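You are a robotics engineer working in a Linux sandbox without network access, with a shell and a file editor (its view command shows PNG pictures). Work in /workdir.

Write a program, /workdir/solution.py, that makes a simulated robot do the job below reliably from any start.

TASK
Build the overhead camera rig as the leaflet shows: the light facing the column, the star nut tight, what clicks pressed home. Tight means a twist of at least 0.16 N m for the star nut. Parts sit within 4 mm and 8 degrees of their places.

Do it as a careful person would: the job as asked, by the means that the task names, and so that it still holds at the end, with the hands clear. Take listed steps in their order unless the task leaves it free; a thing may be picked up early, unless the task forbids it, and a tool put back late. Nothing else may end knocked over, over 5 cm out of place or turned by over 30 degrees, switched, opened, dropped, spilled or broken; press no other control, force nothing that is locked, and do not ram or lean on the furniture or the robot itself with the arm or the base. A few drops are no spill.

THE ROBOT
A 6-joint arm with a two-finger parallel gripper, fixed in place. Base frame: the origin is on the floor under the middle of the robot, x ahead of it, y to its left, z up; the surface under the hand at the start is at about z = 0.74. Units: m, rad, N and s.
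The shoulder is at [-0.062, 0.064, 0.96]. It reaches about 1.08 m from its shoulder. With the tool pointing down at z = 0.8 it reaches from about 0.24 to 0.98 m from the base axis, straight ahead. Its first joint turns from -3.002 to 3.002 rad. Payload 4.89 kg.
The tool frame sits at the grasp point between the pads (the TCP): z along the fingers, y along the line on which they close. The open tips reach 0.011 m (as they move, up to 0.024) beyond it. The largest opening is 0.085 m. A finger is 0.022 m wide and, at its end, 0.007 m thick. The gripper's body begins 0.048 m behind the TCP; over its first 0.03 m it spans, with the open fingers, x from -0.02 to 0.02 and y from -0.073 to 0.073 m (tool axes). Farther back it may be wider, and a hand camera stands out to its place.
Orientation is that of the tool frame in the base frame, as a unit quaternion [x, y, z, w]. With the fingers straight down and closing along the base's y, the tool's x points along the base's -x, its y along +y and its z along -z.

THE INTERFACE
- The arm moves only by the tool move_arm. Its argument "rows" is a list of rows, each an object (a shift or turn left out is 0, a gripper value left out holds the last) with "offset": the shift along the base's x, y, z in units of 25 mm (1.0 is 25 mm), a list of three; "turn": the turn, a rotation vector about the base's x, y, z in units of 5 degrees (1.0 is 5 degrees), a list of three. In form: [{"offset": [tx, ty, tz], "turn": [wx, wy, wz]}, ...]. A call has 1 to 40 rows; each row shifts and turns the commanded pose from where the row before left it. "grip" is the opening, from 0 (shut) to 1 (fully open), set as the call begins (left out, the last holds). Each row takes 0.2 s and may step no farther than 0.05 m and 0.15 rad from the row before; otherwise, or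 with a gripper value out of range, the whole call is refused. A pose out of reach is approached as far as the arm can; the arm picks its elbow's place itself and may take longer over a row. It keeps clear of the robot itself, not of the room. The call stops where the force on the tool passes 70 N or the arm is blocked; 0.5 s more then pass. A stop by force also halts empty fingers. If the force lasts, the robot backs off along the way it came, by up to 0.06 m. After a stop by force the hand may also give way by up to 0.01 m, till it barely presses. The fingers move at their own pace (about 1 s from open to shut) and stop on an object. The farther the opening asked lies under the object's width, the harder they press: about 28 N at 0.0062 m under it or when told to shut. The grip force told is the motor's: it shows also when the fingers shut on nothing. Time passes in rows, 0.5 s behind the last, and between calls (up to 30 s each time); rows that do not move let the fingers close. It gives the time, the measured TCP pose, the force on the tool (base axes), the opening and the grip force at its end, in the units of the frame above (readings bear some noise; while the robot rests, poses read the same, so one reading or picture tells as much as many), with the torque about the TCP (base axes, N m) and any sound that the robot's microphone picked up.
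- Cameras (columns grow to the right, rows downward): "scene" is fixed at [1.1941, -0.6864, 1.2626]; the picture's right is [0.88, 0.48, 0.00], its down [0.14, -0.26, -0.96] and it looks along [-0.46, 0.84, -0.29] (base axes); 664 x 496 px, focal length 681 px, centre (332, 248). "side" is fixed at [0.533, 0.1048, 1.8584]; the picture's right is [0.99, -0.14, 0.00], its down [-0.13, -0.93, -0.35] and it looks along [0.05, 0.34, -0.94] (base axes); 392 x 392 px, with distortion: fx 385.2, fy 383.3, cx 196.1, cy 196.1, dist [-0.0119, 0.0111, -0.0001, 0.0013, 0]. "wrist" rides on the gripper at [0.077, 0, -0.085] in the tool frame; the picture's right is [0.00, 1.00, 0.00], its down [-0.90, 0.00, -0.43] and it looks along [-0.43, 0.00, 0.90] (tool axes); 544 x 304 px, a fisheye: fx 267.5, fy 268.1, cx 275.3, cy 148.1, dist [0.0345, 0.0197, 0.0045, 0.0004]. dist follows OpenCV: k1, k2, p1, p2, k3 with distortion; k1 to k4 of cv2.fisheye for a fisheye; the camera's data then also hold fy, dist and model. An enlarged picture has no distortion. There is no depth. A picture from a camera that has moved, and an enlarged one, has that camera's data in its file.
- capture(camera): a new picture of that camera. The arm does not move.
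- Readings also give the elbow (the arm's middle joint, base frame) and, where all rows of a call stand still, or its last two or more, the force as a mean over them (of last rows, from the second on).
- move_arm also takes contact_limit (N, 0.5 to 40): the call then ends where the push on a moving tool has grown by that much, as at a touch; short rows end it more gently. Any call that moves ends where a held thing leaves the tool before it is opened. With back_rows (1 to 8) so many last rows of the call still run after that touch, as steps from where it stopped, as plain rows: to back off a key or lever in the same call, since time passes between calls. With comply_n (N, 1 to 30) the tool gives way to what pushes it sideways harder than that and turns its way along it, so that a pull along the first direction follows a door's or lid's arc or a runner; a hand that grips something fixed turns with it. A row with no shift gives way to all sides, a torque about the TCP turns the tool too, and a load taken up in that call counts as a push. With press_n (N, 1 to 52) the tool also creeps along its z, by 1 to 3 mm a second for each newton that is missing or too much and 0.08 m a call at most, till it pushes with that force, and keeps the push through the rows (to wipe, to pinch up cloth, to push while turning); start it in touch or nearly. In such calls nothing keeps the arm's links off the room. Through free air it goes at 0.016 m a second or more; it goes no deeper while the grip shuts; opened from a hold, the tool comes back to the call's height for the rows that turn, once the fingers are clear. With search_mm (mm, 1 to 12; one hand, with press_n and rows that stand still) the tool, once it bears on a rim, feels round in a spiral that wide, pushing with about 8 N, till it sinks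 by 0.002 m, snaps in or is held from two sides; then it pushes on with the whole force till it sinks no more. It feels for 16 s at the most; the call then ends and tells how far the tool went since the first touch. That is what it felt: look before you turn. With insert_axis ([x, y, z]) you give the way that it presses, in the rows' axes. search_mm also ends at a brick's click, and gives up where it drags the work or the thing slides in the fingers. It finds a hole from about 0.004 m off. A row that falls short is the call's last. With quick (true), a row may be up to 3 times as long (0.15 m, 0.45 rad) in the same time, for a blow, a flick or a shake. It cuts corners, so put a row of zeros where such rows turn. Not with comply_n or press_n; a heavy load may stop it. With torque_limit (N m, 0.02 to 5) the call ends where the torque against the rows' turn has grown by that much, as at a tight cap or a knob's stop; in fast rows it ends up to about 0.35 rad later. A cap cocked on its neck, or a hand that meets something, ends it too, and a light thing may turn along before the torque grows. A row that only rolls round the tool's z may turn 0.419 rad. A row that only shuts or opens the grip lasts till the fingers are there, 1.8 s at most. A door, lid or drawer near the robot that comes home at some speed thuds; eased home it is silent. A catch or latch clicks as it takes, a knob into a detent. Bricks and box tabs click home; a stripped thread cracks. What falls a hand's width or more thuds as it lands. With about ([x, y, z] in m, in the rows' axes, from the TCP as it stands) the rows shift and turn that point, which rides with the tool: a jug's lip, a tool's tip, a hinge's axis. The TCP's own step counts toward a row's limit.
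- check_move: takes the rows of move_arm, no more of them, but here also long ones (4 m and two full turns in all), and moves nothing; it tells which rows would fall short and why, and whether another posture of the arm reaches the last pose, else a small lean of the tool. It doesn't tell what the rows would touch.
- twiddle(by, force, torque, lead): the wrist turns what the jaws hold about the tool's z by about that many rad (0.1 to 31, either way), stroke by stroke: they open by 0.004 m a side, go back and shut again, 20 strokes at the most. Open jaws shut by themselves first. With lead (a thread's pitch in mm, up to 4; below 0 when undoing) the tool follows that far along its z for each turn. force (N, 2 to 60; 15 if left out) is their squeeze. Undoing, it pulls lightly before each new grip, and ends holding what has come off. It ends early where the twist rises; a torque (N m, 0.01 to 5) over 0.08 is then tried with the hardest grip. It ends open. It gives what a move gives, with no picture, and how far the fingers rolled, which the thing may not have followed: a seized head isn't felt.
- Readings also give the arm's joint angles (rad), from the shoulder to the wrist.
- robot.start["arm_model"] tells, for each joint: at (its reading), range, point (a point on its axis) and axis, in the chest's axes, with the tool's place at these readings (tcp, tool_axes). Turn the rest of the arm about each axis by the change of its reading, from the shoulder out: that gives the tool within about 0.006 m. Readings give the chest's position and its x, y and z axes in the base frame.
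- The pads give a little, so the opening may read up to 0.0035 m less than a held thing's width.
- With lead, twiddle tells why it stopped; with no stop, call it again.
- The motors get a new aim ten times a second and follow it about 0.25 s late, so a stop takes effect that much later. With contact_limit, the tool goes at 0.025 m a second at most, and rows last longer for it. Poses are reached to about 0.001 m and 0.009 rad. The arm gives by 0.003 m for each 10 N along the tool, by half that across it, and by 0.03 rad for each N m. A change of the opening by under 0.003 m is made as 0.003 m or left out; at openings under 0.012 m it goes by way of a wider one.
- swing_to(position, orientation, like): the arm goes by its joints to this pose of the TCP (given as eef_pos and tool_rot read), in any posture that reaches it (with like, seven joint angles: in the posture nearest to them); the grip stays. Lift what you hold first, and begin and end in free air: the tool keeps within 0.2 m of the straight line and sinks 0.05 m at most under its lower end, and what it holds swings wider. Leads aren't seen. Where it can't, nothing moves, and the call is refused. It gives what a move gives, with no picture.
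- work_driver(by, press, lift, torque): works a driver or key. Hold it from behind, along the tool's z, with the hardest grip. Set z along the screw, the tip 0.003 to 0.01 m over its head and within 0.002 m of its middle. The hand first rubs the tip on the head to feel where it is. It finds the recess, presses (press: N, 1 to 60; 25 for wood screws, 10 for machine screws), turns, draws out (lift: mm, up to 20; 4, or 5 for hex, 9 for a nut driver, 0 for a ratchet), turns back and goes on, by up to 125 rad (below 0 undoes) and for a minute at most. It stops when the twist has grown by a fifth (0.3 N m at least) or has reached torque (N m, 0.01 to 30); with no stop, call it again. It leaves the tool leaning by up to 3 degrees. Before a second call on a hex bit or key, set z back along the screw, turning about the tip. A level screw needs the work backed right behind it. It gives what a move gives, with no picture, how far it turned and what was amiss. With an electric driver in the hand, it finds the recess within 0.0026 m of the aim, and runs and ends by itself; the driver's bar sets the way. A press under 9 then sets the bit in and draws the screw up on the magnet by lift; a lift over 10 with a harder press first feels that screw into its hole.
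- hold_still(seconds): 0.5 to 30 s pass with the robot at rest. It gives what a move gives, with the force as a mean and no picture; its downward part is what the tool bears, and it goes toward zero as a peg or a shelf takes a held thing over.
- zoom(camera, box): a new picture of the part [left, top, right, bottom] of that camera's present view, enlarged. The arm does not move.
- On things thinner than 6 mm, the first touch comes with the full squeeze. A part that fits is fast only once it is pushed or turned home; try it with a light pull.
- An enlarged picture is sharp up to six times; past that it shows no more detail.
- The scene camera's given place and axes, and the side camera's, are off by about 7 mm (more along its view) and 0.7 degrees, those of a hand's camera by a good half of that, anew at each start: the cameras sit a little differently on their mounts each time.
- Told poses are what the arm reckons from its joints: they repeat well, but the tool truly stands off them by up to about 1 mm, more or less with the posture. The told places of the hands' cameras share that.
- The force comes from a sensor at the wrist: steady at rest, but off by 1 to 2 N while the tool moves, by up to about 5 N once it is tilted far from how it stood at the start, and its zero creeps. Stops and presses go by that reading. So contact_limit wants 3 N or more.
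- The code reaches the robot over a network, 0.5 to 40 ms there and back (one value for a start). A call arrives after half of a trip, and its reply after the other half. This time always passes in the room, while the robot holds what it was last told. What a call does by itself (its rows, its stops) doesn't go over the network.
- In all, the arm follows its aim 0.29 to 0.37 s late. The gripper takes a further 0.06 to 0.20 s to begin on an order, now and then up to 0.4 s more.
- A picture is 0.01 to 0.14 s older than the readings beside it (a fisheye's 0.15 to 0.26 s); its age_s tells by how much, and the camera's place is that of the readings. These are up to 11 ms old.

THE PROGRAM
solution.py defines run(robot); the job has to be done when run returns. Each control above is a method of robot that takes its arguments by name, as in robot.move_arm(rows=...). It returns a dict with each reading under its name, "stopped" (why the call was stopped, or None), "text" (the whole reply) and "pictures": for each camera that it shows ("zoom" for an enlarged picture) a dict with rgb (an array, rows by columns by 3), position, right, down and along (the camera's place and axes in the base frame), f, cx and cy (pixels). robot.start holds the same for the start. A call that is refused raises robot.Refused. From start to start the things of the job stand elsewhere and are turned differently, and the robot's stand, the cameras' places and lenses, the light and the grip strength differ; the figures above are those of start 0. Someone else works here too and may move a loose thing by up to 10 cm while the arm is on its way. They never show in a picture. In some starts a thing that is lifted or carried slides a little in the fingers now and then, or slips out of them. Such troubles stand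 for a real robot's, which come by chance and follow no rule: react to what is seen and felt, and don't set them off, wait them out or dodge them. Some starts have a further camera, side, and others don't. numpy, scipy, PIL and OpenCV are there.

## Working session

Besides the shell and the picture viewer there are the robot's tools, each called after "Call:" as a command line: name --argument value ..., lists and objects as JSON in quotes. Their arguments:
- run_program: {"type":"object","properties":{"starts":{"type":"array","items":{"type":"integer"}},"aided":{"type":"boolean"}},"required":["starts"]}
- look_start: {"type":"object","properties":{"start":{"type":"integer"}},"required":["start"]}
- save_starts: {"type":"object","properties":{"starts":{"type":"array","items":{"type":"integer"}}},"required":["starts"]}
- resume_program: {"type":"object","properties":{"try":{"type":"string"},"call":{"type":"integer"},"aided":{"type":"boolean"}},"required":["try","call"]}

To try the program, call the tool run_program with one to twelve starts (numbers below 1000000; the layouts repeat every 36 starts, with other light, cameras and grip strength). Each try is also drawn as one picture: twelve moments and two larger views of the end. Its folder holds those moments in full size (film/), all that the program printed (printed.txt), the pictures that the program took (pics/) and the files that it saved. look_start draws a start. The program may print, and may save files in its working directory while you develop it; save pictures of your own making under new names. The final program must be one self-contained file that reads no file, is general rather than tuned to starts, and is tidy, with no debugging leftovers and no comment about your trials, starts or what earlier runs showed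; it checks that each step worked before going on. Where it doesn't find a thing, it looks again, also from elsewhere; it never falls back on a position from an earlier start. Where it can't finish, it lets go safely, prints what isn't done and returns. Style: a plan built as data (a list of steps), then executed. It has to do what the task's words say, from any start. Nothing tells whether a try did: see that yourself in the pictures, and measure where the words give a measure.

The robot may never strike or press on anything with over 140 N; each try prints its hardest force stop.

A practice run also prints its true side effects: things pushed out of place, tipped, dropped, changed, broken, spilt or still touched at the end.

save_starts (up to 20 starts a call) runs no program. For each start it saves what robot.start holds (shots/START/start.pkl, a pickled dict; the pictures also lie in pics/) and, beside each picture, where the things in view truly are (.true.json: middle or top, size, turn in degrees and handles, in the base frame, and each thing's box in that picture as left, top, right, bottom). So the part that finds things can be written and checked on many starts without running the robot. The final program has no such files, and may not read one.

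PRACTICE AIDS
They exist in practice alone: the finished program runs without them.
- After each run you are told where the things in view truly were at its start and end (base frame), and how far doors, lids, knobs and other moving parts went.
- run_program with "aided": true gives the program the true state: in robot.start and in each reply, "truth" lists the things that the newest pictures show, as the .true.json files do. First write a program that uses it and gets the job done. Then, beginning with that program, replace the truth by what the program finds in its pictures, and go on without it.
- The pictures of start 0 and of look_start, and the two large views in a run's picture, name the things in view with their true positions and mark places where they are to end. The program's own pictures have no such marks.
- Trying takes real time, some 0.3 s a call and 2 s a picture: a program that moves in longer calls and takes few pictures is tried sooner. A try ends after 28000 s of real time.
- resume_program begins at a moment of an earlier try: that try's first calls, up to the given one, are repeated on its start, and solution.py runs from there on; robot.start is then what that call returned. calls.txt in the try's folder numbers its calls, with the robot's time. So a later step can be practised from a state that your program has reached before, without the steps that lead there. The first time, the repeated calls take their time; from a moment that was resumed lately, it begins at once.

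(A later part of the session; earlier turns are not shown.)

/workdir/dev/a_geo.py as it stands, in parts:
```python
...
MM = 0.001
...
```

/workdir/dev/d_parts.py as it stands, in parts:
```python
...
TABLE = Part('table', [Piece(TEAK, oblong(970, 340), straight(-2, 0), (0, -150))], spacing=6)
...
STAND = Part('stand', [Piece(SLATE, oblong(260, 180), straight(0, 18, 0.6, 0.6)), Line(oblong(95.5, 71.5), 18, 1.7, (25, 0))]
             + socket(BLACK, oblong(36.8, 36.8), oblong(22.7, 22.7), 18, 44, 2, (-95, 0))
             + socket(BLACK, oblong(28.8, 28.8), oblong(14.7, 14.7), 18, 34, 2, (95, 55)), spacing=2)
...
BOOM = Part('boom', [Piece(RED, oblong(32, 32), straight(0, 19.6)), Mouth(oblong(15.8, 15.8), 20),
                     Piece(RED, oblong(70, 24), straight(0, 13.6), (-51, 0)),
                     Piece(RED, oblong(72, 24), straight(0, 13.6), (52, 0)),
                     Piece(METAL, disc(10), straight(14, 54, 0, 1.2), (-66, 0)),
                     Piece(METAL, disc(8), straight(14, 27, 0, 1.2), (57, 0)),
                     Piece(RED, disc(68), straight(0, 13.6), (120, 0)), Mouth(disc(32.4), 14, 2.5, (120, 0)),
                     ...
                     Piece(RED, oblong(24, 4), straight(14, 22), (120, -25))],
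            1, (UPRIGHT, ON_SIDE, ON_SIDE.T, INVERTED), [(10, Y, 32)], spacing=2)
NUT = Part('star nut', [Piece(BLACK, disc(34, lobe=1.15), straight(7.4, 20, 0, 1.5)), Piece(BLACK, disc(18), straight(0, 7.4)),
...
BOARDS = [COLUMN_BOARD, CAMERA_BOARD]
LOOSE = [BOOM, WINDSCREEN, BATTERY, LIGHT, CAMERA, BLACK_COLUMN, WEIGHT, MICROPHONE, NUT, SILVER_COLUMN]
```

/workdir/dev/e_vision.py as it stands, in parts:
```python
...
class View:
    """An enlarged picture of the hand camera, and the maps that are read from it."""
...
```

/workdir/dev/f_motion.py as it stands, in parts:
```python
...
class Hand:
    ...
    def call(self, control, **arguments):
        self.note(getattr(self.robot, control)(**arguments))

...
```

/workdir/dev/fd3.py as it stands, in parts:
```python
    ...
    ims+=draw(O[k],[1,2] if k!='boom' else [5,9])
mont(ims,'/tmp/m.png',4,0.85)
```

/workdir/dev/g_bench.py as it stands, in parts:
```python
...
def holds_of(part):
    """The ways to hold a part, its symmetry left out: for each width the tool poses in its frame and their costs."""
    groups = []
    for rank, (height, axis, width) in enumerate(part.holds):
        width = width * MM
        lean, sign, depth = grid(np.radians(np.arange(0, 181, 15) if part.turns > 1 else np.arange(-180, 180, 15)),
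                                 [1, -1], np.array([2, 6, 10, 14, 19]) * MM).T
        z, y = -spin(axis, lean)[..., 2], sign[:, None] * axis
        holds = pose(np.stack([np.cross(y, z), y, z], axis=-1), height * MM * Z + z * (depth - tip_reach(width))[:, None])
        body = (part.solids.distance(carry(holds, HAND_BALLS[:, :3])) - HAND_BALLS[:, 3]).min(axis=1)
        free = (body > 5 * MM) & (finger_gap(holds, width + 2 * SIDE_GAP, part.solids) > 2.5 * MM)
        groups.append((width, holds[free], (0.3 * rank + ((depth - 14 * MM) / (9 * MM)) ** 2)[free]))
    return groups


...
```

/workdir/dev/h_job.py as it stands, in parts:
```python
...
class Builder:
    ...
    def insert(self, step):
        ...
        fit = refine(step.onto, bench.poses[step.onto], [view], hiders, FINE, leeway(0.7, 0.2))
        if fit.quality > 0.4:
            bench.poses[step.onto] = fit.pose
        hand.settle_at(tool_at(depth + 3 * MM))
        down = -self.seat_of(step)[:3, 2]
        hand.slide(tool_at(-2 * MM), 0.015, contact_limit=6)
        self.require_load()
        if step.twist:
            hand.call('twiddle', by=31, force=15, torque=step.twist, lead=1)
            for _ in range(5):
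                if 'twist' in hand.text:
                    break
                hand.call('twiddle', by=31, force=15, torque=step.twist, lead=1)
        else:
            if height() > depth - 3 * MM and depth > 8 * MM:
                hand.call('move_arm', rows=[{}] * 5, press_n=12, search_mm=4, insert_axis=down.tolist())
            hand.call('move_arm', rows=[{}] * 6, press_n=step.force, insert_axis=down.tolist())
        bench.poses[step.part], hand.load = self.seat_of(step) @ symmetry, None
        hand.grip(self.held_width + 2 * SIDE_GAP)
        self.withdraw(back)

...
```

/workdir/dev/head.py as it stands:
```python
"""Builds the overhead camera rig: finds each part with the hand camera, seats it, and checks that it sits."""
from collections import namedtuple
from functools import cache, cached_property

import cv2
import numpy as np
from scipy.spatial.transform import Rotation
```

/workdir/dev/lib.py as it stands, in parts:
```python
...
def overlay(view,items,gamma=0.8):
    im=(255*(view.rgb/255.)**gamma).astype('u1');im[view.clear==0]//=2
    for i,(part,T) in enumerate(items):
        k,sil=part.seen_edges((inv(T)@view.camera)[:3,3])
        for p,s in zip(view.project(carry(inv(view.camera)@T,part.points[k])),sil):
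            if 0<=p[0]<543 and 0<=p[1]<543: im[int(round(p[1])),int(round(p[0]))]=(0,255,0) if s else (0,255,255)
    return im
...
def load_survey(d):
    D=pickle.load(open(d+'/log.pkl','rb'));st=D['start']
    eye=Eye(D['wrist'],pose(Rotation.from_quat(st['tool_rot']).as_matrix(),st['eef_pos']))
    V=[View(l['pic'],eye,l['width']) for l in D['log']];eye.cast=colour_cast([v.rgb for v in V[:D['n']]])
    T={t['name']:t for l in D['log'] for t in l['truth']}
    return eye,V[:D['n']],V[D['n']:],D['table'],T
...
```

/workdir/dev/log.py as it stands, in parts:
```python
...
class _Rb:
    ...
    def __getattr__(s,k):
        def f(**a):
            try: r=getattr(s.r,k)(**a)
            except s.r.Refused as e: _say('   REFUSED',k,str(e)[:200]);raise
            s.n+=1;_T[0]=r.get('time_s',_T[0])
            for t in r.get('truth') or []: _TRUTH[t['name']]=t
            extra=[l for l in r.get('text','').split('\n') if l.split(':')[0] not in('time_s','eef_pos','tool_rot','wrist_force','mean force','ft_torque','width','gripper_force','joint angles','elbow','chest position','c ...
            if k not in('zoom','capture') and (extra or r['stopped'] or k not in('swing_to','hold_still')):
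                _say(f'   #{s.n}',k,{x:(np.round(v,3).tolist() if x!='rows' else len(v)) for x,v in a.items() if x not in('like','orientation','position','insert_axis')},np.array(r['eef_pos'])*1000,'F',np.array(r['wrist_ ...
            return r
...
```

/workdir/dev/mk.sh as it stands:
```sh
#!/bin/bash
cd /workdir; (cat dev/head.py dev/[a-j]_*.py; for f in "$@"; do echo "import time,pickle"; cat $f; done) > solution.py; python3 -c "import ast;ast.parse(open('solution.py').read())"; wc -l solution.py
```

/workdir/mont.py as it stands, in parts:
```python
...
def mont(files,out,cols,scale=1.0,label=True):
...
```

```bash
cd /workdir && grep -v "^ *[0-9.]* *fit" runs/011_start4/log.txt | cut -c1-330 | sed -n 1,140p
```

```text
   0.0 > explore  #0
   0.0 > survey  #0
   1.3    #1 move_arm {'rows': 1, 'grip': 1.0} [ 311.7  519.8 1009.2] F [0.1 0.  0.1] M [0.0, 0.01, -0.01] w 0.0852 0.0  joints allow a turn about the tool's z of: [2.094, -3.84]
  47.1 > identify  #40
  47.1    poses {'stand': [634.0, 395.0, 762.0], 'column board': [416.0, 573.0, 748.0], 'camera board': [794.0, 141.0, 748.0], 'light': [831.0, 129.0, 759.0], 'battery': [654.0, 92.0, 756.0], 'star nut': [427.0, 563.0, 758.0], 'boom': [359.0, 518.0, 776.0], 'black column': [439.0, 664.0, 807.0], 'counterweight': [363.0, 675.0, 7
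  47.1    poses {'stand': [634.0, 395.0, 762.0], 'column board': [416.0, 573.0, 748.0], 'camera board': [794.0, 141.0, 748.0], 'light': [831.0, 129.0, 759.0], 'battery': [654.0, 92.0, 756.0], 'star nut': [427.0, 563.0, 758.0], 'boom': [359.0, 518.0, 776.0], 'black column': [439.0, 664.0, 807.0], 'counterweight': [363.0, 675.0, 7
  47.1 > do black column #40
  47.1 > measure_rig black column #40
  79.3 > locate black column #46
  80.3    #47 move_arm {'rows': 1, 'grip': 1.0} [547.8 437.  815.8] F [-0.8 -0.3  0.7] M [0.05, -0.08, -0.09] w 0.0852 0.1  joints allow a turn about the tool's z of: [2.094, -3.84]
  91.2 > choose_grasp black column #56
  91.2    grasp cost 0.34 z [ 0.26 -0.   -0.97] y [0. 1. 0.] at [-2.54  0.   85.46] back 0.07 q [0.89 0.72 1.5  2.48 1.6  0.11]
  91.2 > pick black column #56
  93.4    #57 move_arm {'rows': 1, 'grip': 0.4} [412.7 624.9 878.9] F [-0.1  0.7  0.5] M [-0.03, -0.02, 0.0] w 0.034 0.1  joints allow a turn about the tool's z of: [5.236, -0.873]
  99.6    #62 move_arm {'rows': 1} [425.4 651.8 893.6] F [-0.2 -0.1  0.4] M [0.02, -0.03, -0.02] w 0.034 0.1  joints allow a turn about the tool's z of: [2.793, -3.142]
 102.7    #63 move_arm {'rows': 7, 'contact_limit': 10} [437.6 662.3 834. ] F [-0.3 -0.4  0.5] M [0.06, 0.0, -0.02] w 0.034 0.1  joints allow a turn about the tool's z of: [2.793, -3.142]
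 103.9    #64 move_arm {'rows': 1, 'grip': 0.0} [437.6 662.2 834.2] F [-0.1 -0.3  1.1] M [0.05, 0.01, -0.03] w 0.022 41.7  joints allow a turn about the tool's z of: [2.793, -3.142]
 105.2    #65 move_arm {'rows': 3} [437.4 662.3 864.5] F [-0.1 -0.6 -0.6] M [0.09, 0.0, -0.01] w 0.022 41.8  joints allow a turn about the tool's z of: [2.793, -3.142]
 105.2 > check_load  #65
 106.2 > insert black column #67
 106.2 > placement  #67
 111.5 > check_load  #70
 113.4    #73 move_arm {'rows': 1} [569.2 463.6 872.2] F [ 0.1 -0.2  0.1] M [0.03, 0.02, -0.03] w 0.022 41.7  joints allow a turn about the tool's z of: [3.142, -2.793]
 114.2    #74 move_arm {'rows': 1} [569.3 463.4 873.8] F [ 0.1 -0.1 -0.2] M [0.02, 0.01, -0.03] w 0.022 41.6  joints allow a turn about the tool's z of: [3.142, -2.793]
 115.1    #75 move_arm {'rows': 1} [569.2 463.4 873.6] F [ 0.   0.  -0.2] M [-0.01, 0.01, -0.03] w 0.022 42.0  joints allow a turn about the tool's z of: [3.142, -2.793]
 118.0    #76 move_arm {'rows': 11, 'contact_limit': 6} [570.  463.5 845.7] F [-0.1 -0.2  1.6] M [0.05, -0.03, -0.02] w 0.022 41.6 stopped in row 11: the force on the tool changed by as much as was asked; the commanded pose now lies on the row's line, as far along as the tool got joints allow a turn about the tool's z of: [3.142
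 119.9    #77 move_arm {'rows': 6, 'press_n': 30} [569.1 463.2 844.2] F [-5.5 -3.6 29.2] M [-0.02, 0.14, -0.09] w 0.022 42.1  joints allow a turn about the tool's z of: [3.142, -2.793] | heard: snap
 121.5    #78 move_arm {'rows': 1, 'grip': 0.4} [569.7 463.3 843.7] F [-0.2 -0.3  0.2] M [0.05, -0.02, -0.01] w 0.034 0.2  joints allow a turn about the tool's z of: [3.142, -2.793]
 123.2    #79 move_arm {'rows': 5} [556.  452.2 898.4] F [0.  0.  0.1] M [0.04, -0.01, -0.04] w 0.034 0.1  joints allow a turn about the tool's z of: [3.142, -2.793]
 123.2 > verify black column #79
 124.8    #80 move_arm {'rows': 1, 'grip': 1.0} [556.1 452.3 898.4] F [0.2 0.2 0.1] M [0.01, 0.03, -0.04] w 0.0852 0.1  joints allow a turn about the tool's z of: [3.142, -2.793]
 132.2    verify (np.float64(0.0007697362215262896), np.float64(0.01061012709491836))
 132.2 > do silver column #87
 132.2 > measure_rig silver column #87
 136.9 > locate silver column #93
 137.9    #94 move_arm {'rows': 1, 'grip': 1.0} [567.8 417.2 915.7] F [-0.7  1.1 -0.1] M [-0.09, -0.1, -0.01] w 0.0852 0.0  joints allow a turn about the tool's z of: [0.349, -5.585]
 147.0 > choose_grasp silver column #102
 147.0    grasp cost 0.76 z [ 0.71 -0.   -0.71] y [0. 1. 0.] at [-6.93  0.   54.93] back 0.06 q [ 0.74  0.8   1.87  3.46  1.55 -0.02]
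 147.0 > pick silver column #102
 149.3    #103 move_arm {'rows': 1, 'grip': 0.4} [448.5 564.7 859.7] F [-0.1 -1.4  1. ] M [0.12, 0.14, 0.19] w 0.0344 0.0  joints allow a turn about the tool's z of: [0.698, -5.236]
 156.7    #108 move_arm {'rows': 1} [476.6 562.3 839.2] F [-0.3 -0.4  0.6] M [0.05, 0.04, -0.01] w 0.0344 0.0  joints allow a turn about the tool's z of: [2.967, -2.967]
 159.4    #109 move_arm {'rows': 6, 'contact_limit': 10} [503.5 587.6 803.4] F [-0.3 -1.   0.4] M [0.12, 0.02, 0.04] w 0.0344 0.2  joints allow a turn about the tool's z of: [2.967, -2.967]
 160.8    #110 move_arm {'rows': 1, 'grip': 0.0} [503.4 587.5 803.5] F [-0.9 -0.8  1.1] M [0.11, 0.01, -0.02] w 0.022 41.7  joints allow a turn about the tool's z of: [2.967, -2.967]
 162.1    #111 move_arm {'rows': 3} [503.7 587.5 832.6] F [-0.1 -1.2 -0.8] M [0.18, 0.02, 0.04] w 0.022 41.9  joints allow a turn about the tool's z of: [2.967, -2.967]
 162.1 > check_load  #111
 163.1 > insert silver column #113
 163.1 > placement  #113
 166.4 > check_load  #116
 168.6    #119 move_arm {'rows': 2} [566.2 460.1 932.7] F [-0.2 -0.6 -0.2] M [0.08, 0.05, 0.02] w 0.022 42.0  joints allow a turn about the tool's z of: [3.142, -2.793]
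 169.4    #120 move_arm {'rows': 1} [565.1 459.1 932.2] F [-0.2 -0.7 -0.2] M [0.09, 0.06, 0.04] w 0.022 41.7  joints allow a turn about the tool's z of: [3.142, -2.793]
 170.2    #121 move_arm {'rows': 1} [566.1 460.5 932.2] F [-0.5 -1.  -0.1] M [0.1, 0.03, 0.03] w 0.022 41.6  joints allow a turn about the tool's z of: [3.142, -2.793]
 171.5    #122 move_arm {'rows': 9, 'contact_limit': 6} [566.2 459.8 928.2] F [-0.8 -0.7 -0.5] M [0.11, -0.01, -0.03] w 0.022 41.8 stopped in row 4: the force on the tool changed by as much as was asked; the commanded pose now lies on the row's line, as far along as the tool got joints allow a turn about the tool's z of: [3.142,
 174.5    #123 move_arm {'rows': 5, 'press_n': 12, 'search_mm': 4} [565.4 459.8 908.7] F [ 1.6  1.2 -2.3] M [0.22, -0.14, 0.03] w 0.022 41.6 stopped in row 5: it sank and bears again, or is held from two sides; the commanded pose is now the measured one joints allow a turn about the tool's z of: [3.142, -2.793] | the tool went s
 176.3    #124 move_arm {'rows': 6, 'press_n': 30} [565.2 459.6 908.2] F [-1.3 -0.8 28.3] M [0.17, 0.0, 0.05] w 0.022 42.4  joints allow a turn about the tool's z of: [3.142, -2.793]
 178.4    #125 move_arm {'rows': 1, 'grip': 0.4} [565.2 459.6 908.2] F [-0.2 -1.2  0.1] M [0.19, 0.02, 0.07] w 0.034 0.1  joints allow a turn about the tool's z of: [3.142, -2.793]
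 179.8    #126 move_arm {'rows': 4} [532.3 430.1 935.3] F [-0.2 -0.9  0. ] M [0.13, 0.03, 0.03] w 0.034 0.1  joints allow a turn about the tool's z of: [3.142, -2.793]
 179.8 > verify silver column #126
 181.5    #127 move_arm {'rows': 1, 'grip': 1.0} [532.4 430.2 935.5] F [-0.4 -1.   0.2] M [0.12, 0.02, 0.02] w 0.0848 0.0  joints allow a turn about the tool's z of: [3.142, -2.793]
 190.2    verify (np.float64(0.0009112937508861989), np.float64(0.00665940180886613))
 190.2 > do boom #133
 190.2 > measure_rig boom #133
 197.3 > locate boom #139
 198.3    #140 move_arm {'rows': 1, 'grip': 1.0} [542.3 427.  976.4] F [-0.3 -0.8 -0.3] M [0.16, -0.02, 0.04] w 0.0848 0.0  joints allow a turn about the tool's z of: [4.712, -1.222]
 205.6 > choose_grasp boom #146
 205.6    grasp cost 0.72 z [ 0.  0. -1.] y [0. 1. 0.] at [ 0.    0.   27.15] back 0.035 q [0.88 0.59 1.84 2.43 1.57 1.68]
 205.6 > pick boom #146
 207.6    #147 move_arm {'rows': 1, 'grip': 0.518} [325.6 483.6 837.1] F [ 0.1 -0.4  0.3] M [0.08, 0.03, -0.01] w 0.0436 0.0  joints allow a turn about the tool's z of: [1.745, -4.189]
 212.3    #152 move_arm {'rows': 1} [334.7 541.9 802.2] F [0.  0.  0.1] M [0.0, -0.01, 0.0] w 0.0436 0.1  joints allow a turn about the tool's z of: [1.222, -4.712]
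 214.0    #153 move_arm {'rows': 3, 'contact_limit': 10} [334.9 543.4 776.4] F [ 0.2 -0.2  0.2] M [0.04, 0.0, -0.01] w 0.0436 0.0  joints allow a turn about the tool's z of: [1.222, -4.712]
 215.2    #154 move_arm {'rows': 1, 'grip': 0.0} [334.8 543.4 776.6] F [-1.  -0.9  2.1] M [-0.2, -0.31, -0.16] w 0.032 42.2  joints allow a turn about the tool's z of: [1.222, -4.712]
 216.4    #155 move_arm {'rows': 3} [334.9 543.  806. ] F [ 0.1 -0.2 -2. ] M [0.08, 0.07, -0.04] w 0.032 41.5  joints allow a turn about the tool's z of: [1.222, -4.712]
 216.4 > check_load  #155
 217.5 > insert boom #157
 217.5 > placement  #157
 220.5 > check_load  #158
 222.4    #161 move_arm {'rows': 1} [570.4 464.  984.7] F [-17.2   5.9 -18. ] M [-0.83, 1.85, 0.57] w 0.032 41.5  joints allow a turn about the tool's z of: [3.142, -2.793]
 223.3    #162 move_arm {'rows': 1} [572.1 466.1 985.5] F [-18.7   3.  -13.9] M [-0.54, 1.8, 0.36] w 0.032 41.6  joints allow a turn about the tool's z of: [3.142, -2.793]
 224.1    #163 move_arm {'rows': 1} [572.6 466.7 985. ] F [-19.3   0.9  -8.6] M [-0.7, 1.5, 0.3] w 0.032 41.8  joints allow a turn about the tool's z of: [3.142, -2.793]
 225.3    #164 move_arm {'rows': 14, 'contact_limit': 6} [572.5 466.6 985.5] F [-2.2  2.4 -4.7] M [0.1, 0.26, 0.06] w 0.032 42.4 stopped in row 3: the force on the tool changed by as much as was asked; the commanded pose now lies on the row's line, as far along as the tool got joints allow a turn about the tool's z of: [3.142, -
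 228.3    #165 move_arm {'rows': 5, 'press_n': 12, 'search_mm': 4} [570.4 468.6 976.3] F [ 0.  -0.3 -1.3] M [0.0, 0.03, 0.0] w 0.032 41.2 stopped in row 5: it sank and bears again, or is held from two sides; the commanded pose is now the measured one joints allow a turn about the tool's z of: [3.142, -2.793] | the tool went sinc
 230.1    #166 move_arm {'rows': 6, 'press_n': 30} [570.2 469.3 976. ] F [-5.4 -1.4 24.5] M [-0.35, -0.14, -0.04] w 0.032 42.1  joints allow a turn about the tool's z of: [3.142, -2.793]
 232.6    #167 move_arm {'rows': 1, 'grip': 0.518} [570.3 469.4 976.5] F [-0.3 -0.5 -0.2] M [0.05, -0.06, 0.0] w 0.0444 0.0  joints allow a turn about the tool's z of: [3.142, -2.793]
 233.8    #168 move_arm {'rows': 3} [568.9 470.7 995.8] F [ 0.2 -0.4 -0.3] M [0.06, -0.01, -0.05] w 0.0444 0.0  joints allow a turn about the tool's z of: [3.142, -2.793]
 233.8 > verify boom #168
 235.3    #169 move_arm {'rows': 1, 'grip': 1.0} [568.9 470.7 995.7] F [ 0.3 -0.2 -0.4] M [0.03, 0.01, -0.05] w 0.0852 0.0  joints allow a turn about the tool's z of: [3.142, -2.793]
 240.8    verify (np.float64(0.0016690626775584605), np.float64(0.06317920859022821))
 240.8 > do star nut #175
 240.8 > measure_rig star nut #175
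 246.9 ! Setback in measure_rig the silver column is not where it was
 246.9 > measure_rig star nut #181
 252.7 ! Setback in measure_rig the silver column is not where it was
 252.7 > measure_rig star nut #187
 258.4 ! Setback in measure_rig the silver column is not where it was
```

View /workdir/runs/011_start4/film.png

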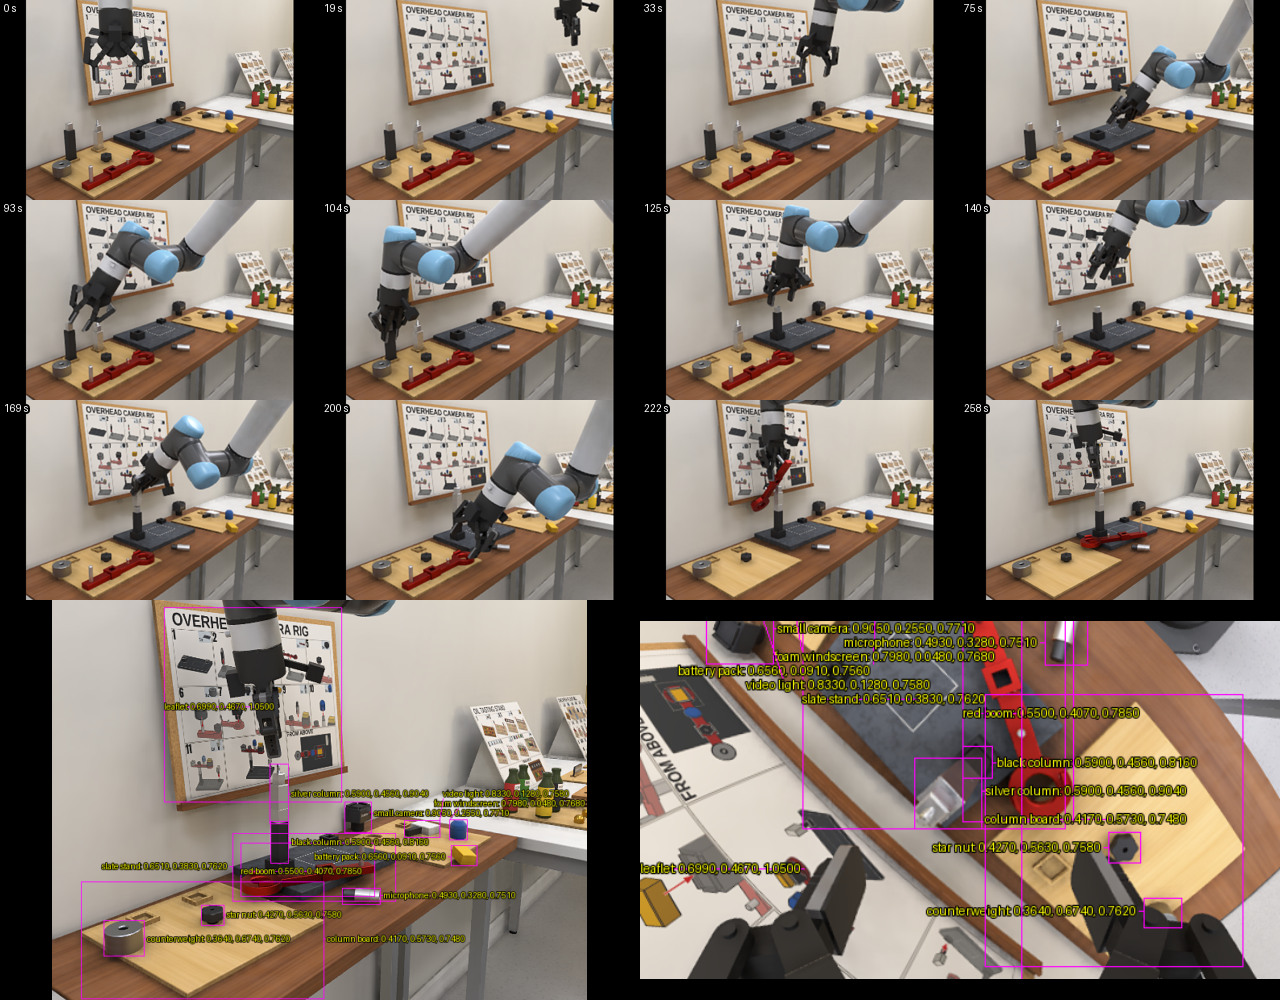

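```bash
cd /workdir && sed -n '/do boom/,$p' runs/011_start4/log.txt | grep fit | cut -c1-200 | head -30; grep "#12[2-4] " runs/011_start4/log.txt | cut -c 200-; cat mont.py
```

```text
 197.3   fit 22 silver column [30, 31] q=0.68 n=349 moved [ 0.4  -0.58  0.38] [-0.04  0.03  0.02] at [570.23 464.66 903.74] tilt 0.1
 205.6   fit 23 boom [32, 33] q=0.66 n=349 moved [-0.5  -0.89 -0.3 ] [ 0.62 -0.39  0.11] at [358.39 517.5  775.68] tilt 0.0
 205.6   fit 24 boom [32, 33] q=0.59 n=346 moved [-0.06 -0.06  0.04] [ 0.05 -0.04 -0.  ] at [358.32 517.44 775.72] tilt 0.1
 211.3   fit 25 boom [32, 33, 34] q=0.63 n=503 moved [0.45 0.82 0.16] [-0.11 -0.04 -0.05] at [358.77 518.26 775.89] tilt 0.1
 211.3   fit 26 boom [34] q=0.69 n=155 moved [-0.06  0.08  0.04] [-0.   -0.05 -0.01] at [358.71 518.34 775.93] tilt 0.2
 217.5   fit 27 boom [35] q=0.71 n=134 moved [-0.22  0.52  0.15] [-0.25 -0.2   0.14] at [358.71 518.52 806.  ] tilt 0.6
 221.5   fit 28 boom [36] q=0.09 n=112 moved [-1.53 -2.5   2.58] [ 1.08 -1.19 -0.53] at [586.74 490.12 985.93] tilt 2.2
 221.5   fit 29 silver column [36] q=0.03 n=12 moved [0.36 0.57 0.23] [-0.04  0.04  0.  ] at [570.58 465.23 903.97] tilt 0.2
 240.8   fit 30 boom [37, 38] q=0.05 n=195 moved [ 0.98  0.2  -1.34] [-3.14 -1.78  0.26] at [596.38 487.8  944.35] tilt 3.8
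 246.9   fit 31 silver column [39, 40] q=0.23 n=155 moved [ 3.5  -2.82  2.62] [-0.84  0.46  0.51] at [573.72 461.84 906.36] tilt 1.1
 252.7   fit 32 silver column [41, 42] q=0.24 n=154 moved [ 2.89 -2.9   2.12] [-0.52  1.17  0.35] at [573.12 461.76 905.86] tilt 1.3
 258.4   fit 33 silver column [43, 44] q=0.20 n=155 moved [ 1.76 -1.92  2.47] [-0.95  0.36  0.01] at [571.98 462.74 906.21] tilt 1.2
ked; the commanded pose now lies on the row's line, as far along as the tool got joints allow a turn about the tool's z of: [3.142, -2.793] | stopped in row 4: the force on the tool changed by as much as was asked; the commanded pose now lies on the row's line, as far along as the tool got
 two sides; the commanded pose is now the measured one joints allow a turn about the tool's z of: [3.142, -2.793] | the tool went since the first touch: [0.0003, 0.0003, -0.0185] | heard: snap | stopped in row 5: it sank and bears again, or is held from two sides; the commanded pose is now the measured one

import sys
from PIL import Image, ImageDraw
def mont(files,out,cols,scale=1.0,label=True):
    ims=[Image.open(f).convert('RGB') if isinstance(f,str) else f for f in files]
    ims=[i.resize((int(i.width*scale),int(i.height*scale)),Image.LANCZOS) for i in ims]
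    w=max(i.width for i in ims);h=max(i.height for i in ims)
    rows=(len(ims)+cols-1)//cols
    M=Image.new('RGB',(w*cols,h*rows))
    for k,i in enumerate(ims):
        if label and isinstance(files[k],str):
            ImageDraw.Draw(i).text((2,2),'/'.join(files[k].split('/')[-3:]),fill=(255,0,255))
        M.paste(i,((k%cols)*w,(k//cols)*h))
    M.save(out)
if __name__=='__main__':
    mont(sys.argv[4:],sys.argv[1],int(sys.argv[2]),float(sys.argv[3]))
```

```bash
cd /workdir && cat > dev/sh.py <<'E'
# usage: sh.py run_dir out cols scale item...   item = pID (picture) or fID (fit, all its views) or fID:k
from lib import *
d=sys.argv[1];D=pickle.load(open(d+'/log.pkl','rb'))
class E: pass
eye=E();eye.mount,eye.error,eye.cast=D['mount'],D['error'],D['cast']
PART={p.name:p for p in LOOSE+BOARDS+[STAND,TABLE]}
def view(i):
    P=D['pics'][i];return View({**P['pic'],'rgb':cv2.imdecode(P['pic']['rgb'],1)},eye,P['opening'])
if __name__=='__main__':
    ims=[]
    for it in sys.argv[4:]:
        if it[0]=='p': ids,items=[int(it[1:])],[]
        else:
            f=D['fits'][int(it[1:].split(':')[0])];ids=f['views'] if ':' not in it else [f['views'][int(it.split(':')[1])]];items=[(PART[f['part']],f['pose'])]
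        for i in ids:
            im=overlay(view(i),items).copy();cv2.putText(im,f'{it} p{i} t={D["pics"][i]["t"]:.0f}',(5,22),0,0.7,(255,0,255),2);ims.append(Image.fromarray(im))
    mont(ims,'/tmp/m.png',int(sys.argv[2]),float(sys.argv[3]))
E
python3 dev/sh.py runs/011_start4 3 0.7 f26 f27 f28
for s in 0 2; do sed -n '/do boom/,/do star/p' runs/011_start$s/log.txt | sed 's/joints allow[^]]*]//' | cut -c1-260; done
```

```text
 188.2 > do boom #130
 188.2 > measure_rig boom #130
 194.0   fit 22 silver column [30, 31] q=0.70 n=251 moved [-0.84  0.65  0.06] [ 0.33 -0.09  0.74] at [596.75 584.65 903.89] tilt 0.2
 194.0 > locate boom #136
 195.0    #137 move_arm {'rows': 1, 'grip': 1.0} [565.8 603.8 985.8] F [ 0.4 -0.4 -0.8] M [0.04, 0.01, 0.03] w 0.0851 0.0  
 200.4   fit 23 boom [32, 33] q=0.68 n=301 moved [-0.09  0.4   0.75] [ 0.01 -0.57  0.1 ] at [347.37 618.52 775.57] tilt 0.7
 200.4   fit 24 boom [32, 33] q=0.62 n=303 moved [0.06 0.07 0.08] [-0.  0. -0.] at [347.43 618.59 775.65] tilt 0.7
 200.4 > choose_grasp boom #143
 200.4    grasp cost 0.94 z [ 0.  0. -1.] y [0. 1. 0.] at [ 0.    0.   27.15] back 0.035 q [0.99 0.74 1.55 2.3  1.58 1.78]
 200.4 > pick boom #143
 202.7    #144 move_arm {'rows': 1, 'grip': 0.518} [373.  657.7 839.9] F [0.7 0.2 0.5] M [0.02, 0.05, 0.02] w 0.0439 0.0  
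 205.6   fit 25 boom [32, 33, 34] q=0.65 n=521 moved [-0.29 -0.16 -0.04] [-0.15  0.18 -0.04] at [347.14 618.43 775.62] tilt 0.5
 205.6   fit 26 boom [34] q=0.66 n=218 moved [0.02 0.05 0.01] [-0.19  0.17 -0.02] at [347.15 618.48 775.63] tilt 0.4
 206.5    #148 move_arm {'rows': 1} [322.9 642.7 802.8] F [ 0.3 -0.4  0. ] M [0.05, 0.04, 0.03] w 0.0439 0.0  
 208.3    #149 move_arm {'rows': 3, 'contact_limit': 10} [322.9 642.5 775.2] F [ 0.3 -0.1  0. ] M [0.04, 0.05, 0.03] w 0.0439 0.0  
 209.6    #150 move_arm {'rows': 1, 'grip': 0.0} [322.9 642.5 775.2] F [-0.1  0.2 -0.1] M [0.15, 0.15, 0.04] w 0.032 28.1  
 210.9    #151 move_arm {'rows': 3} [322.8 642.4 804.5] F [ 0.2 -0.2 -2.3] M [0.11, 0.08, 0.01] w 0.032 28.1  
 210.9 > check_load  #151
 211.9   fit 27 boom [35] q=0.76 n=225 moved [0.13 0.65 0.46] [-0.34  0.13 -0.3 ] at [347.21 619.02 805.66] tilt 0.7
 211.9 > insert boom #153
 211.9 > placement  #153
 214.4    #154 swing_to {} [539.9 614.6 948. ] F [ 1.2 -0.6  0. ] M [0.04, 0.13, 0.01] w 0.0 14.4 the held thing left the tool; the commanded pose is now the measured one heard: thud | stopped: the held thing left the tool; the commanded pose is now the measur
 214.4 ! Setback in insert the arm was stopped on its way: the held thing left the tool; the commanded pose is now the measured one
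 214.4 > measure_rig boom #154
 221.8   fit 28 silver column [36, 37] q=0.71 n=230 moved [-0.02 -2.92 -0.48] [-0.07  0.23  0.79] at [596.72 581.73 903.41] tilt 0.0
 221.8 > locate boom #161
 224.0    #162 move_arm {'rows': 1, 'grip': 1.0} [ 601.9  580.2 1018.2] F [ 1.   1.  -0.4] M [-0.11, 0.12, 0.07] w 0.0851 0.1  
 224.0 > survey  #162
 224.9    #163 move_arm {'rows': 1, 'grip': 1.0} [ 601.9  580.2 1018.2] F [ 0.9  0.9 -0.3] M [-0.09, 0.13, 0.06] w 0.0851 0.0  
 243.4 > identify  #184
 243.4    poses {'stand': [654.0, 508.0, 763.0], 'column board': [404.0, 674.0, 748.0], 'camera board': [874.0, 260.0, 748.0], 'black column': [597.0, 585.0, 817.0], 'silver column': [597.0, 582.0, 903.0], 'light': [753.0, 137.0, 750.0], 'battery': [751.0, 295
 272.4   fit 29 boom [45, 46] q=0.68 n=354 moved [-0.19 -0.5   0.58] [0.43 0.22 0.09] at [547.66 573.64 785.68] tilt 0.5
 272.4   fit 30 boom [45, 46] q=0.65 n=355 moved [-0.07  0.02  0.07] [ 0.02  0.08 -0.03] at [547.59 573.67 785.76] tilt 0.4
 272.4 > choose_grasp boom #194
 272.4    grasp cost 1.23 z [ 0.  0. -1.] y [0. 1. 0.] at [ 0.    0.   27.15] back 0.035 q [ 0.67  0.77  1.46  2.23  1.57 -0.36]
 272.4 > pick boom #194
 274.5    #195 move_arm {'rows': 1, 'grip': 0.518} [479.2 596.7 868. ] F [ 0.2 -0.6 -0.6] M [0.02, -0.01, 0.06] w 0.0444 0.0  
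 277.3   fit 31 boom [45, 46, 47] q=0.64 n=554 moved [ 0.14 -0.3  -0.1 ] [ 0.05  0.06 -0.03] at [547.73 573.37 785.66] tilt 0.3
 277.3   fit 32 boom [47] q=0.61 n=200 moved [ 0.01 -0.04 -0.12] [ 0.11 -0.   -0.04] at [547.74 573.33 785.54] tilt 0.4
 278.3    #199 move_arm {'rows': 1} [530.2 544.5 813. ] F [ 0.5 -0.2  0.5] M [0.03, 0.07, 0.05] w 0.0444 0.1  
 280.0    #200 move_arm {'rows': 3, 'contact_limit': 10} [530.1 544.3 785.8] F [ 0.4 -0.6  0.4] M [0.11, 0.04, 0.03] w 0.0444 0.1  
 282.0    #201 move_arm {'rows': 1, 'grip': 0.0} [530.1 544.3 785.3] F [ 0.7 -0.1  0.2] M [0.04, 0.09, 0.03] w 0.032 27.3  
 283.3    #202 move_arm {'rows': 3} [530.1 543.9 815.2] F [ 0.5 -0.2 -2.3] M [-0.02, 0.11, 0.01] w 0.032 28.0  
 283.3 > check_load  #202
 284.3   fit 33 boom [48] q=0.70 n=225 moved [-0.14 -0.46  0.3 ] [0.37 0.01 0.14] at [547.49 572.51 815.76] tilt 0.4
 284.3 > insert boom #204
 284.3 > placement  #204
 286.0 > check_load  #205
 287.0   fit 34 boom [49] q=0.12 n=191 moved [-0.53 -0.51  4.44] [ 1.41 -2.49 -0.65] at [619.45 605.82 992.29] tilt 2.0
 287.0   fit 35 silver column [49] q=0.00 n=16 moved [-0.01  0.05  0.01] [-0.   -0.   -0.01] at [596.72 581.78 903.42] tilt 0.0
 288.0    #208 move_arm {'rows': 1} [596.2 584.7 988.2] F [-10.8  14.7  -2. ] M [0.4, 0.31, 0.31] w 0.0324 27.9  
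 288.9    #209 move_arm {'rows': 1} [597.9 583.5 985.5] F [-10.1  16.2   9.1] M [1.15, 0.56, 0.37] w 0.0336 28.0  
 289.8    #210 move_arm {'rows': 1} [597.8 584.  981.4] F [-11.   20.5  11.3] M [1.29, 0.6, 0.38] w 0.0336 27.8  
 291.1    #211 move_arm {'rows': 14, 'contact_limit': 6} [597.7 583.7 977.3] F [-0.8  2.  -2.5] M [0.1, 0.18, 0.03] w 0.0329 28.2 stopped in row 4: the force on the tool changed by as much as was asked; the commanded pose now lies on the row's line, as far alo
 306.6    #212 move_arm {'rows': 5, 'press_n': 12, 'search_mm': 4} [588.  591.7 897.5] F [-0.2  0.3 -0.4] M [0.17, 0.1, 0.07] w 0.032 28.0   | the tool went since the first touch: [-0.0081, 0.0058, -0.0506]
 308.5    #213 move_arm {'rows': 6, 'press_n': 30} [584.7 588.8 873. ] F [-12.7  -8.6  12.2] M [-0.16, 0.2, -0.11] w 0.032 27.2  
 311.0    #214 move_arm {'rows': 1, 'grip': 0.518} [584.5 588.7 872.8] F [ 0.6 -0.3  0.3] M [0.07, 0.09, 0.03] w 0.0444 0.2  
 312.3    #215 move_arm {'rows': 3} [586.5 595.1 902.3] F [ 0.4  0.1 -0.6] M [-0.01, 0.05, -0.01] w 0.0444 0.1  
 312.3 > verify boom #215
 313.8    #216 move_arm {'rows': 1, 'grip': 1.0} [586.4 594.9 902. ] F [ 0.6 -0.2 -0.2] M [0.04, 0.07, 0.01] w 0.0851 0.0  
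 319.8   fit 36 boom [50, 51] q=0.03 n=204 moved [ 0.71 -1.72  1.01] [ 2.52  3.19 -0.92] at [624.56 600.51 946.42] tilt 4.1
 319.8    verify (np.float64(0.002122075773897515), np.float64(0.07272966845871244))
 319.8 > do star nut #222
 188.8 > do boom #131
 188.8 > measure_rig boom #131
 194.8   fit 22 silver column [30, 31] q=0.67 n=345 moved [-0.73 -0.03 -0.11] [-0.    0.02  0.01] at [461.3  535.62 903.67] tilt 0.2
 194.8 > locate boom #137
 195.8    #138 move_arm {'rows': 1, 'grip': 1.0} [440.7 505.4 985.9] F [-0.2 -0.2  1.4] M [-0.06, 0.04, 0.03] w 0.0853 0.0  
 202.3   fit 23 boom [32, 33] q=0.69 n=336 moved [-0.14 -0.56  2.49] [-0.3  -0.13 -0.03] at [195.48 726.78 775.79] tilt 3.4
 202.3   fit 24 boom [32, 33] q=0.64 n=336 moved [ 0.05 -0.04  0.07] [ 0.03 -0.02 -0.02] at [195.52 726.75 775.85] tilt 3.4
 202.3 > choose_grasp boom #144
 202.3    grasp cost 0.64 z [ 0.  0. -1.] y [0. 1. 0.] at [ 0.    0.   27.15] back 0.035 q [ 1.18  0.81  1.39  2.18  1.63 -1.47]
 202.3 > pick boom #144
 204.4    #145 move_arm {'rows': 1, 'grip': 0.518} [254.7 663.5 848.7] F [0.5 0.4 0.6] M [-0.13, 0.09, 0.07] w 0.0444 0.0  
 207.9   fit 25 boom [32, 33, 34] q=0.65 n=490 moved [0.52 0.29 0.61] [-0.04  0.01 -0.07] at [196.04 727.04 776.47] tilt 3.5
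 207.9   fit 26 boom [34] q=0.65 n=154 moved [ 0.13 -0.03  0.01] [-0.01  0.12 -0.06] at [196.18 727.01 776.48] tilt 3.4
 208.8    #150 move_arm {'rows': 1} [225.  711.8 805.5] F [0.1 0.  0.3] M [-0.01, 0.0, 0.0] w 0.0444 0.1  
 210.6    #151 move_arm {'rows': 3, 'contact_limit': 10} [225.5 710.8 778.6] F [0.  0.1 0.3] M [0.0, -0.01, 0.01] w 0.0444 0.1  
 211.9    #152 move_arm {'rows': 1, 'grip': 0.0} [225.5 710.8 778.7] F [0.1 0.2 0.3] M [0.05, 0.0, 0.0] w 0.032 38.8  
 213.2    #153 move_arm {'rows': 3} [225.7 710.9 808.4] F [ 0.3 -0.2 -2.2] M [0.01, -0.04, 0.0] w 0.032 38.6  
 213.2 > check_load  #153
 214.2   fit 27 boom [35] q=0.71 n=134 moved [-0.1  -0.64  0.18] [-0.03  0.17 -0.15] at [196.14 726.49 806.08] tilt 3.5
 214.2 > insert boom #155
 214.2 > placement  #155
 218.7 > check_load  #158
 219.7   fit 28 boom [36] q=0.17 n=126 moved [ 0.47 -0.26  3.33] [-0.42  0.35 -0.49] at [483.27 562.36 997.79] tilt 0.4
 219.7   fit 29 silver column [36] q=0.00 n=0 moved [0. 0. 0.] [ 0. -0. -0.] at [461.3  535.62 903.67] tilt 0.2
 220.9    #161 move_arm {'rows': 2} [462.2 536.3 981.9] F [ 0.  -0.2  2.4] M [-0.01, 0.03, 0.01] w 0.032 38.7  
 221.8    #162 move_arm {'rows': 1} [461.8 536.1 981.8] F [1.2 0.8 6.4] M [0.04, -0.03, 0.01] w 0.032 38.9  
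 222.7    #163 move_arm {'rows': 1} [461.8 536.1 981.8] F [0.6 0.5 8.2] M [0.0, -0.07, 0.01] w 0.032 38.4  
 223.8    #164 move_arm {'rows': 14, 'contact_limit': 6} [462.7 537.5 979.9] F [ 2.7  3.3 -0.7] M [0.08, -0.01, 0.01] w 0.032 39.0 stopped in row 3: the force on the tool changed by as much as was asked; the commanded pose now lies on the row's line, as far al
 231.3    #165 move_arm {'rows': 5, 'press_n': 12, 'search_mm': 4} [463.4 539.1 978. ] F [ 1.1  1.  -1.4] M [-0.01, 0.0, 0.01] w 0.032 39.0 stopped in row 5: it sank and bears again, or is held from two sides; the commanded pose is now the measured one  | the 
 233.2    #166 move_arm {'rows': 6, 'press_n': 30} [463.5 539.1 977.1] F [-3.  -0.8 27.1] M [-0.06, 0.06, -0.01] w 0.032 38.9  
 235.7    #167 move_arm {'rows': 1, 'grip': 0.518} [463.4 539.2 977.4] F [-0.1  0.  -0.1] M [0.02, -0.01, 0.01] w 0.0444 0.0  
 237.0    #168 move_arm {'rows': 3} [462.4 538.1 997.8] F [-0.1  0.2 -0.4] M [-0.03, -0.01, 0.0] w 0.0444 0.1  
 237.0 > verify boom #168
 238.4    #169 move_arm {'rows': 1, 'grip': 1.0} [462.4 538.1 997.8] F [ 0.   0.1 -0.2] M [-0.02, 0.0, 0.0] w 0.0853 0.1  
 244.7   fit 30 boom [37, 38] q=0.16 n=250 moved [-1.81 -3.51  5.32] [ 1.13 -6.03 -1.89] at [480.91 558.68 950.89] tilt 6.0
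 244.7    verify (np.float64(0.006625548235652841), np.float64(0.11205929302009339))
 244.7 > do star nut #175
```

View /tmp/m.png

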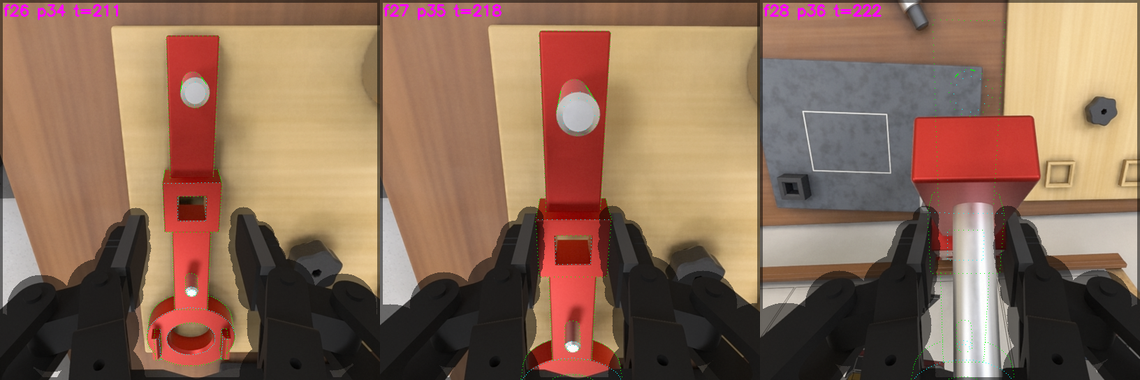

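```bash
cd /workdir && python3 - <<'E'
import re
p='dev/d_parts.py';s=open(p).read()
s=s.replace("[(10, Y, 32)], spacing=2)","[(16.5, X, 32)], spacing=2)")
open(p,'w').write(s)
p='dev/g_bench.py';s=open(p).read()
s=s.replace("part.solids) > 2.5 * MM)","part.solids) > 2 * MM)")
open(p,'w').write(s)
p='dev/h_job.py';s=open(p).read()
s=s.replace("""            hand.call('twiddle', by=31, force=15, torque=step.twist, lead=1)
            for _ in range(5):
                if 'twist' in hand.text:
                    break
                hand.call('twiddle', by=31, force=15, torque=step.twist, lead=1)
""","""            for by in (1, 3, 6, 31, 31, 31):
                hand.call('twiddle', by=by, force=15, torque=step.twist, lead=1)
""")
open(p,'w').write(s)
p='dev/log.py';s=open(p).read()
s=s.replace("'chest axes')]","'chest axes','stopped') and not l.startswith('joints allow') and not l.startswith('stopped in')]").replace("r['stopped'] or ''","(r['stopped'] or '').split('; the comm')[0]")
open(p,'w').write(s)
E
cat > /tmp/q.py <<'E'
from lib import *
for w,h,c in holds_of(BOOM): print(w,h[:,:3,2],h[:,:3,3]/MM)
E
cd dev; PYTHONPATH=. python3 /tmp/q.py; cd ..; dev/mk.sh dev/log.py
```

```text
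1462 solution.pyTraceback (most recent call last):
  File "/tmp/q.py", line 1, in <module>
    from lib import *
  File "/workdir/dev/lib.py", line 4, in <module>
    for _f in ['/workdir/dev/head.py']+sorted(glob.glob('/workdir/dev/[a-j]_*.py')): exec(compile(open(_f).read(),_f,'exec'))
                                                                                     ~~~~^^^^^^^^^^^^^^^^^^^^^^^^^^^^^^^^^^^^
  File "/workdir/dev/head.py", line 5, in <module>
    import cv2
ModuleNotFoundError: No module named 'cv2'
```

Call:
run_program --starts '[0,4]' --aided true

```text
start 0: the program ran to its end; ended at 218 s after 144 calls; force stops 0; side effects: none; picture: runs/012_start0/film.png
truly, at the start (base frame, m): slate stand middle [0.654, 0.507, 0.762], turned -53.0 degrees; red boom middle [0.347, 0.618, 0.775], turned -45.0 degrees; counterweight middle [0.413, 0.858, 0.759], turned -167.0 degrees; small camera middle [0.902, 0.201, 0.779], turned -141.0 degrees; black column middle [0.425, 0.766, 0.806], turned -45.0 degrees; silver column middle [0.496, 0.695, 0.798], turned -45.0 degrees; star nut middle [0.395, 0.73, 0.758], turned 91.0 degrees; battery pack middle [0.75, 0.294, 0.759], turned 9.0 degrees; microphone middle [0.696, 0.269, 0.754], turned 138.0 degrees; foam windscreen middle [0.863, 0.117, 0.768], turned -106.0 degrees; video light middle [0.752, 0.136, 0.75], turned -108.0 degrees; column board middle [0.404, 0.674, 0.748], turned -45.0 degrees; gas cartridge middle [-0.042, 0.759, 0.774], turned -45.0 degrees; cartridge rest middle [-0.04, 0.762, 0.748], turned -45.0 degrees
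truly, at the end (base frame, m): slate stand middle [0.654, 0.508, 0.762], turned -53.0 degrees; red boom middle [0.347, 0.618, 0.775], turned -45.0 degrees; counterweight middle [0.413, 0.858, 0.759], turned -167.0 degrees; small camera middle [0.902, 0.201, 0.779], turned -141.0 degrees; black column middle [0.597, 0.584, 0.816], turned -53.0 degrees; silver column middle [0.597, 0.584, 0.904], turned -53.0 degrees; star nut middle [0.395, 0.73, 0.758], turned 91.0 degrees; battery pack middle [0.75, 0.294, 0.759], turned 9.0 degrees; microphone middle [0.696, 0.269, 0.754], turned 138.0 degrees; foam windscreen middle [0.863, 0.117, 0.768], turned -106.0 degrees; video light middle [0.752, 0.136, 0.75], turned -108.0 degrees; column board middle [0.404, 0.674, 0.748], turned -45.0 degrees; leaflet middle [0.735, 0.573, 1.05], turned -45.0 degrees; gas cartridge middle [-0.042, 0.759, 0.774], turned -45.0 degrees; cartridge rest middle [-0.04, 0.762, 0.748], turned -45.0 degrees
ile "solution.py", line 1457, in run
    try: _run(_R[0])
         ~~~~^^^^^^^
  File "solution.py", line 1393, in run
    if not builder.do(step):
           ~~~~~~~~~~^^^^^^
  File "solution.py", line 1439, in g
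    try: r=fn(self,*a,**k)
           ~~^^^^^^^^^^^^^
  File "solution.py", line 1378, in do
    self.pick(step.part, self.choose_grasp(step), views)
                         ~~~~~~~~~~~~~~~~~^^^^^^
  File "solution.py", line 1439, in g
    try: r=fn(self,*a,**k)
           ~~^^^^^^^^^^^^^
  File "solution.py", line 1291, in choose_grasp
    if costs.min() == np.inf:
       ~~~~~~~~~^^
    return umr_minimum(a, axis, None, out, keepdims, initial, where)
ValueError: zero-size array to reduction operation minimum which has no identity

cpu 41

start 4: the program ran to its end; ended at 226 s after 146 calls; force stops 0; side effects: none; picture: runs/012_start4/film.png
truly, at the start (base frame, m): slate stand middle [0.635, 0.394, 0.762], turned -48.0 degrees; red boom middle [0.359, 0.518, 0.775], turned -46.0 degrees; counterweight middle [0.364, 0.674, 0.762], turned 142.0 degrees; small camera middle [0.905, 0.255, 0.771], turned 138.0 degrees; black column middle [0.441, 0.664, 0.806], turned -46.0 degrees; silver column middle [0.51, 0.592, 0.798], turned -46.0 degrees; star nut middle [0.427, 0.563, 0.758], turned -177.0 degrees; battery pack middle [0.656, 0.091, 0.756], turned -173.0 degrees; microphone middle [0.493, 0.328, 0.751], turned 71.0 degrees; foam windscreen middle [0.798, 0.048, 0.768], turned 19.0 degrees; video light middle [0.833, 0.128, 0.758], turned 125.0 degrees; column board middle [0.417, 0.573, 0.748], turned -46.0 degrees; leaflet middle [0.699, 0.467, 1.05], turned -45.0 degrees
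truly, at the end (base frame, m): slate stand middle [0.635, 0.394, 0.762], turned -48.0 degrees; red boom middle [0.359, 0.518, 0.775], turned -46.0 degrees; counterweight middle [0.364, 0.674, 0.762], turned 142.0 degrees; small camera middle [0.905, 0.255, 0.771], turned 138.0 degrees; black column middle [0.571, 0.465, 0.816], turned -48.0 degrees; silver column middle [0.571, 0.465, 0.904], turned -47.0 degrees; star nut middle [0.427, 0.563, 0.758], turned -177.0 degrees; battery pack middle [0.656, 0.091, 0.756], turned -173.0 degrees; microphone middle [0.493, 0.328, 0.751], turned 71.0 degrees; foam windscreen middle [0.798, 0.048, 0.768], turned 19.0 degrees; video light middle [0.833, 0.128, 0.758], turned 125.0 degrees; column board middle [0.417, 0.573, 0.748], turned -46.0 degrees; leaflet middle [0.699, 0.467, 1.05], turned -45.0 degrees; gas cartridge middle [-0.078, 0.653, 0.774], turned -45.0 degrees
ile "solution.py", line 1457, in run
    try: _run(_R[0])
         ~~~~^^^^^^^
  File "solution.py", line 1393, in run
    if not builder.do(step):
           ~~~~~~~~~~^^^^^^
  File "solution.py", line 1439, in g
    try: r=fn(self,*a,**k)
           ~~^^^^^^^^^^^^^
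  File "solution.py", line 1378, in do
    self.pick(step.part, self.choose_grasp(step), views)
                         ~~~~~~~~~~~~~~~~~^^^^^^
  File "solution.py", line 1439, in g
    try: r=fn(self,*a,**k)
           ~~^^^^^^^^^^^^^
  File "solution.py", line 1291, in choose_grasp
    if costs.min() == np.inf:
       ~~~~~~~~~^^
    return umr_minimum(a, axis, None, out, keepdims, initial, where)
ValueError: zero-size array to reduction operation minimum which has no identity

cpu 40
```

```bash
cd /workdir && sed -i 's/part.solids) > 2 \* MM)/part.solids) > 1.5 * MM)/' dev/g_bench.py && cp /tmp/q.py dev/q.py && python3 dev/q.py && dev/mk.sh dev/log.py
```

```text
0.032 [[-0. -0. -1.]
 [-0. -0. -1.]] [[ 0.    0.   37.65]
 [ 0.    0.   37.65]]
1462 solution.py
```

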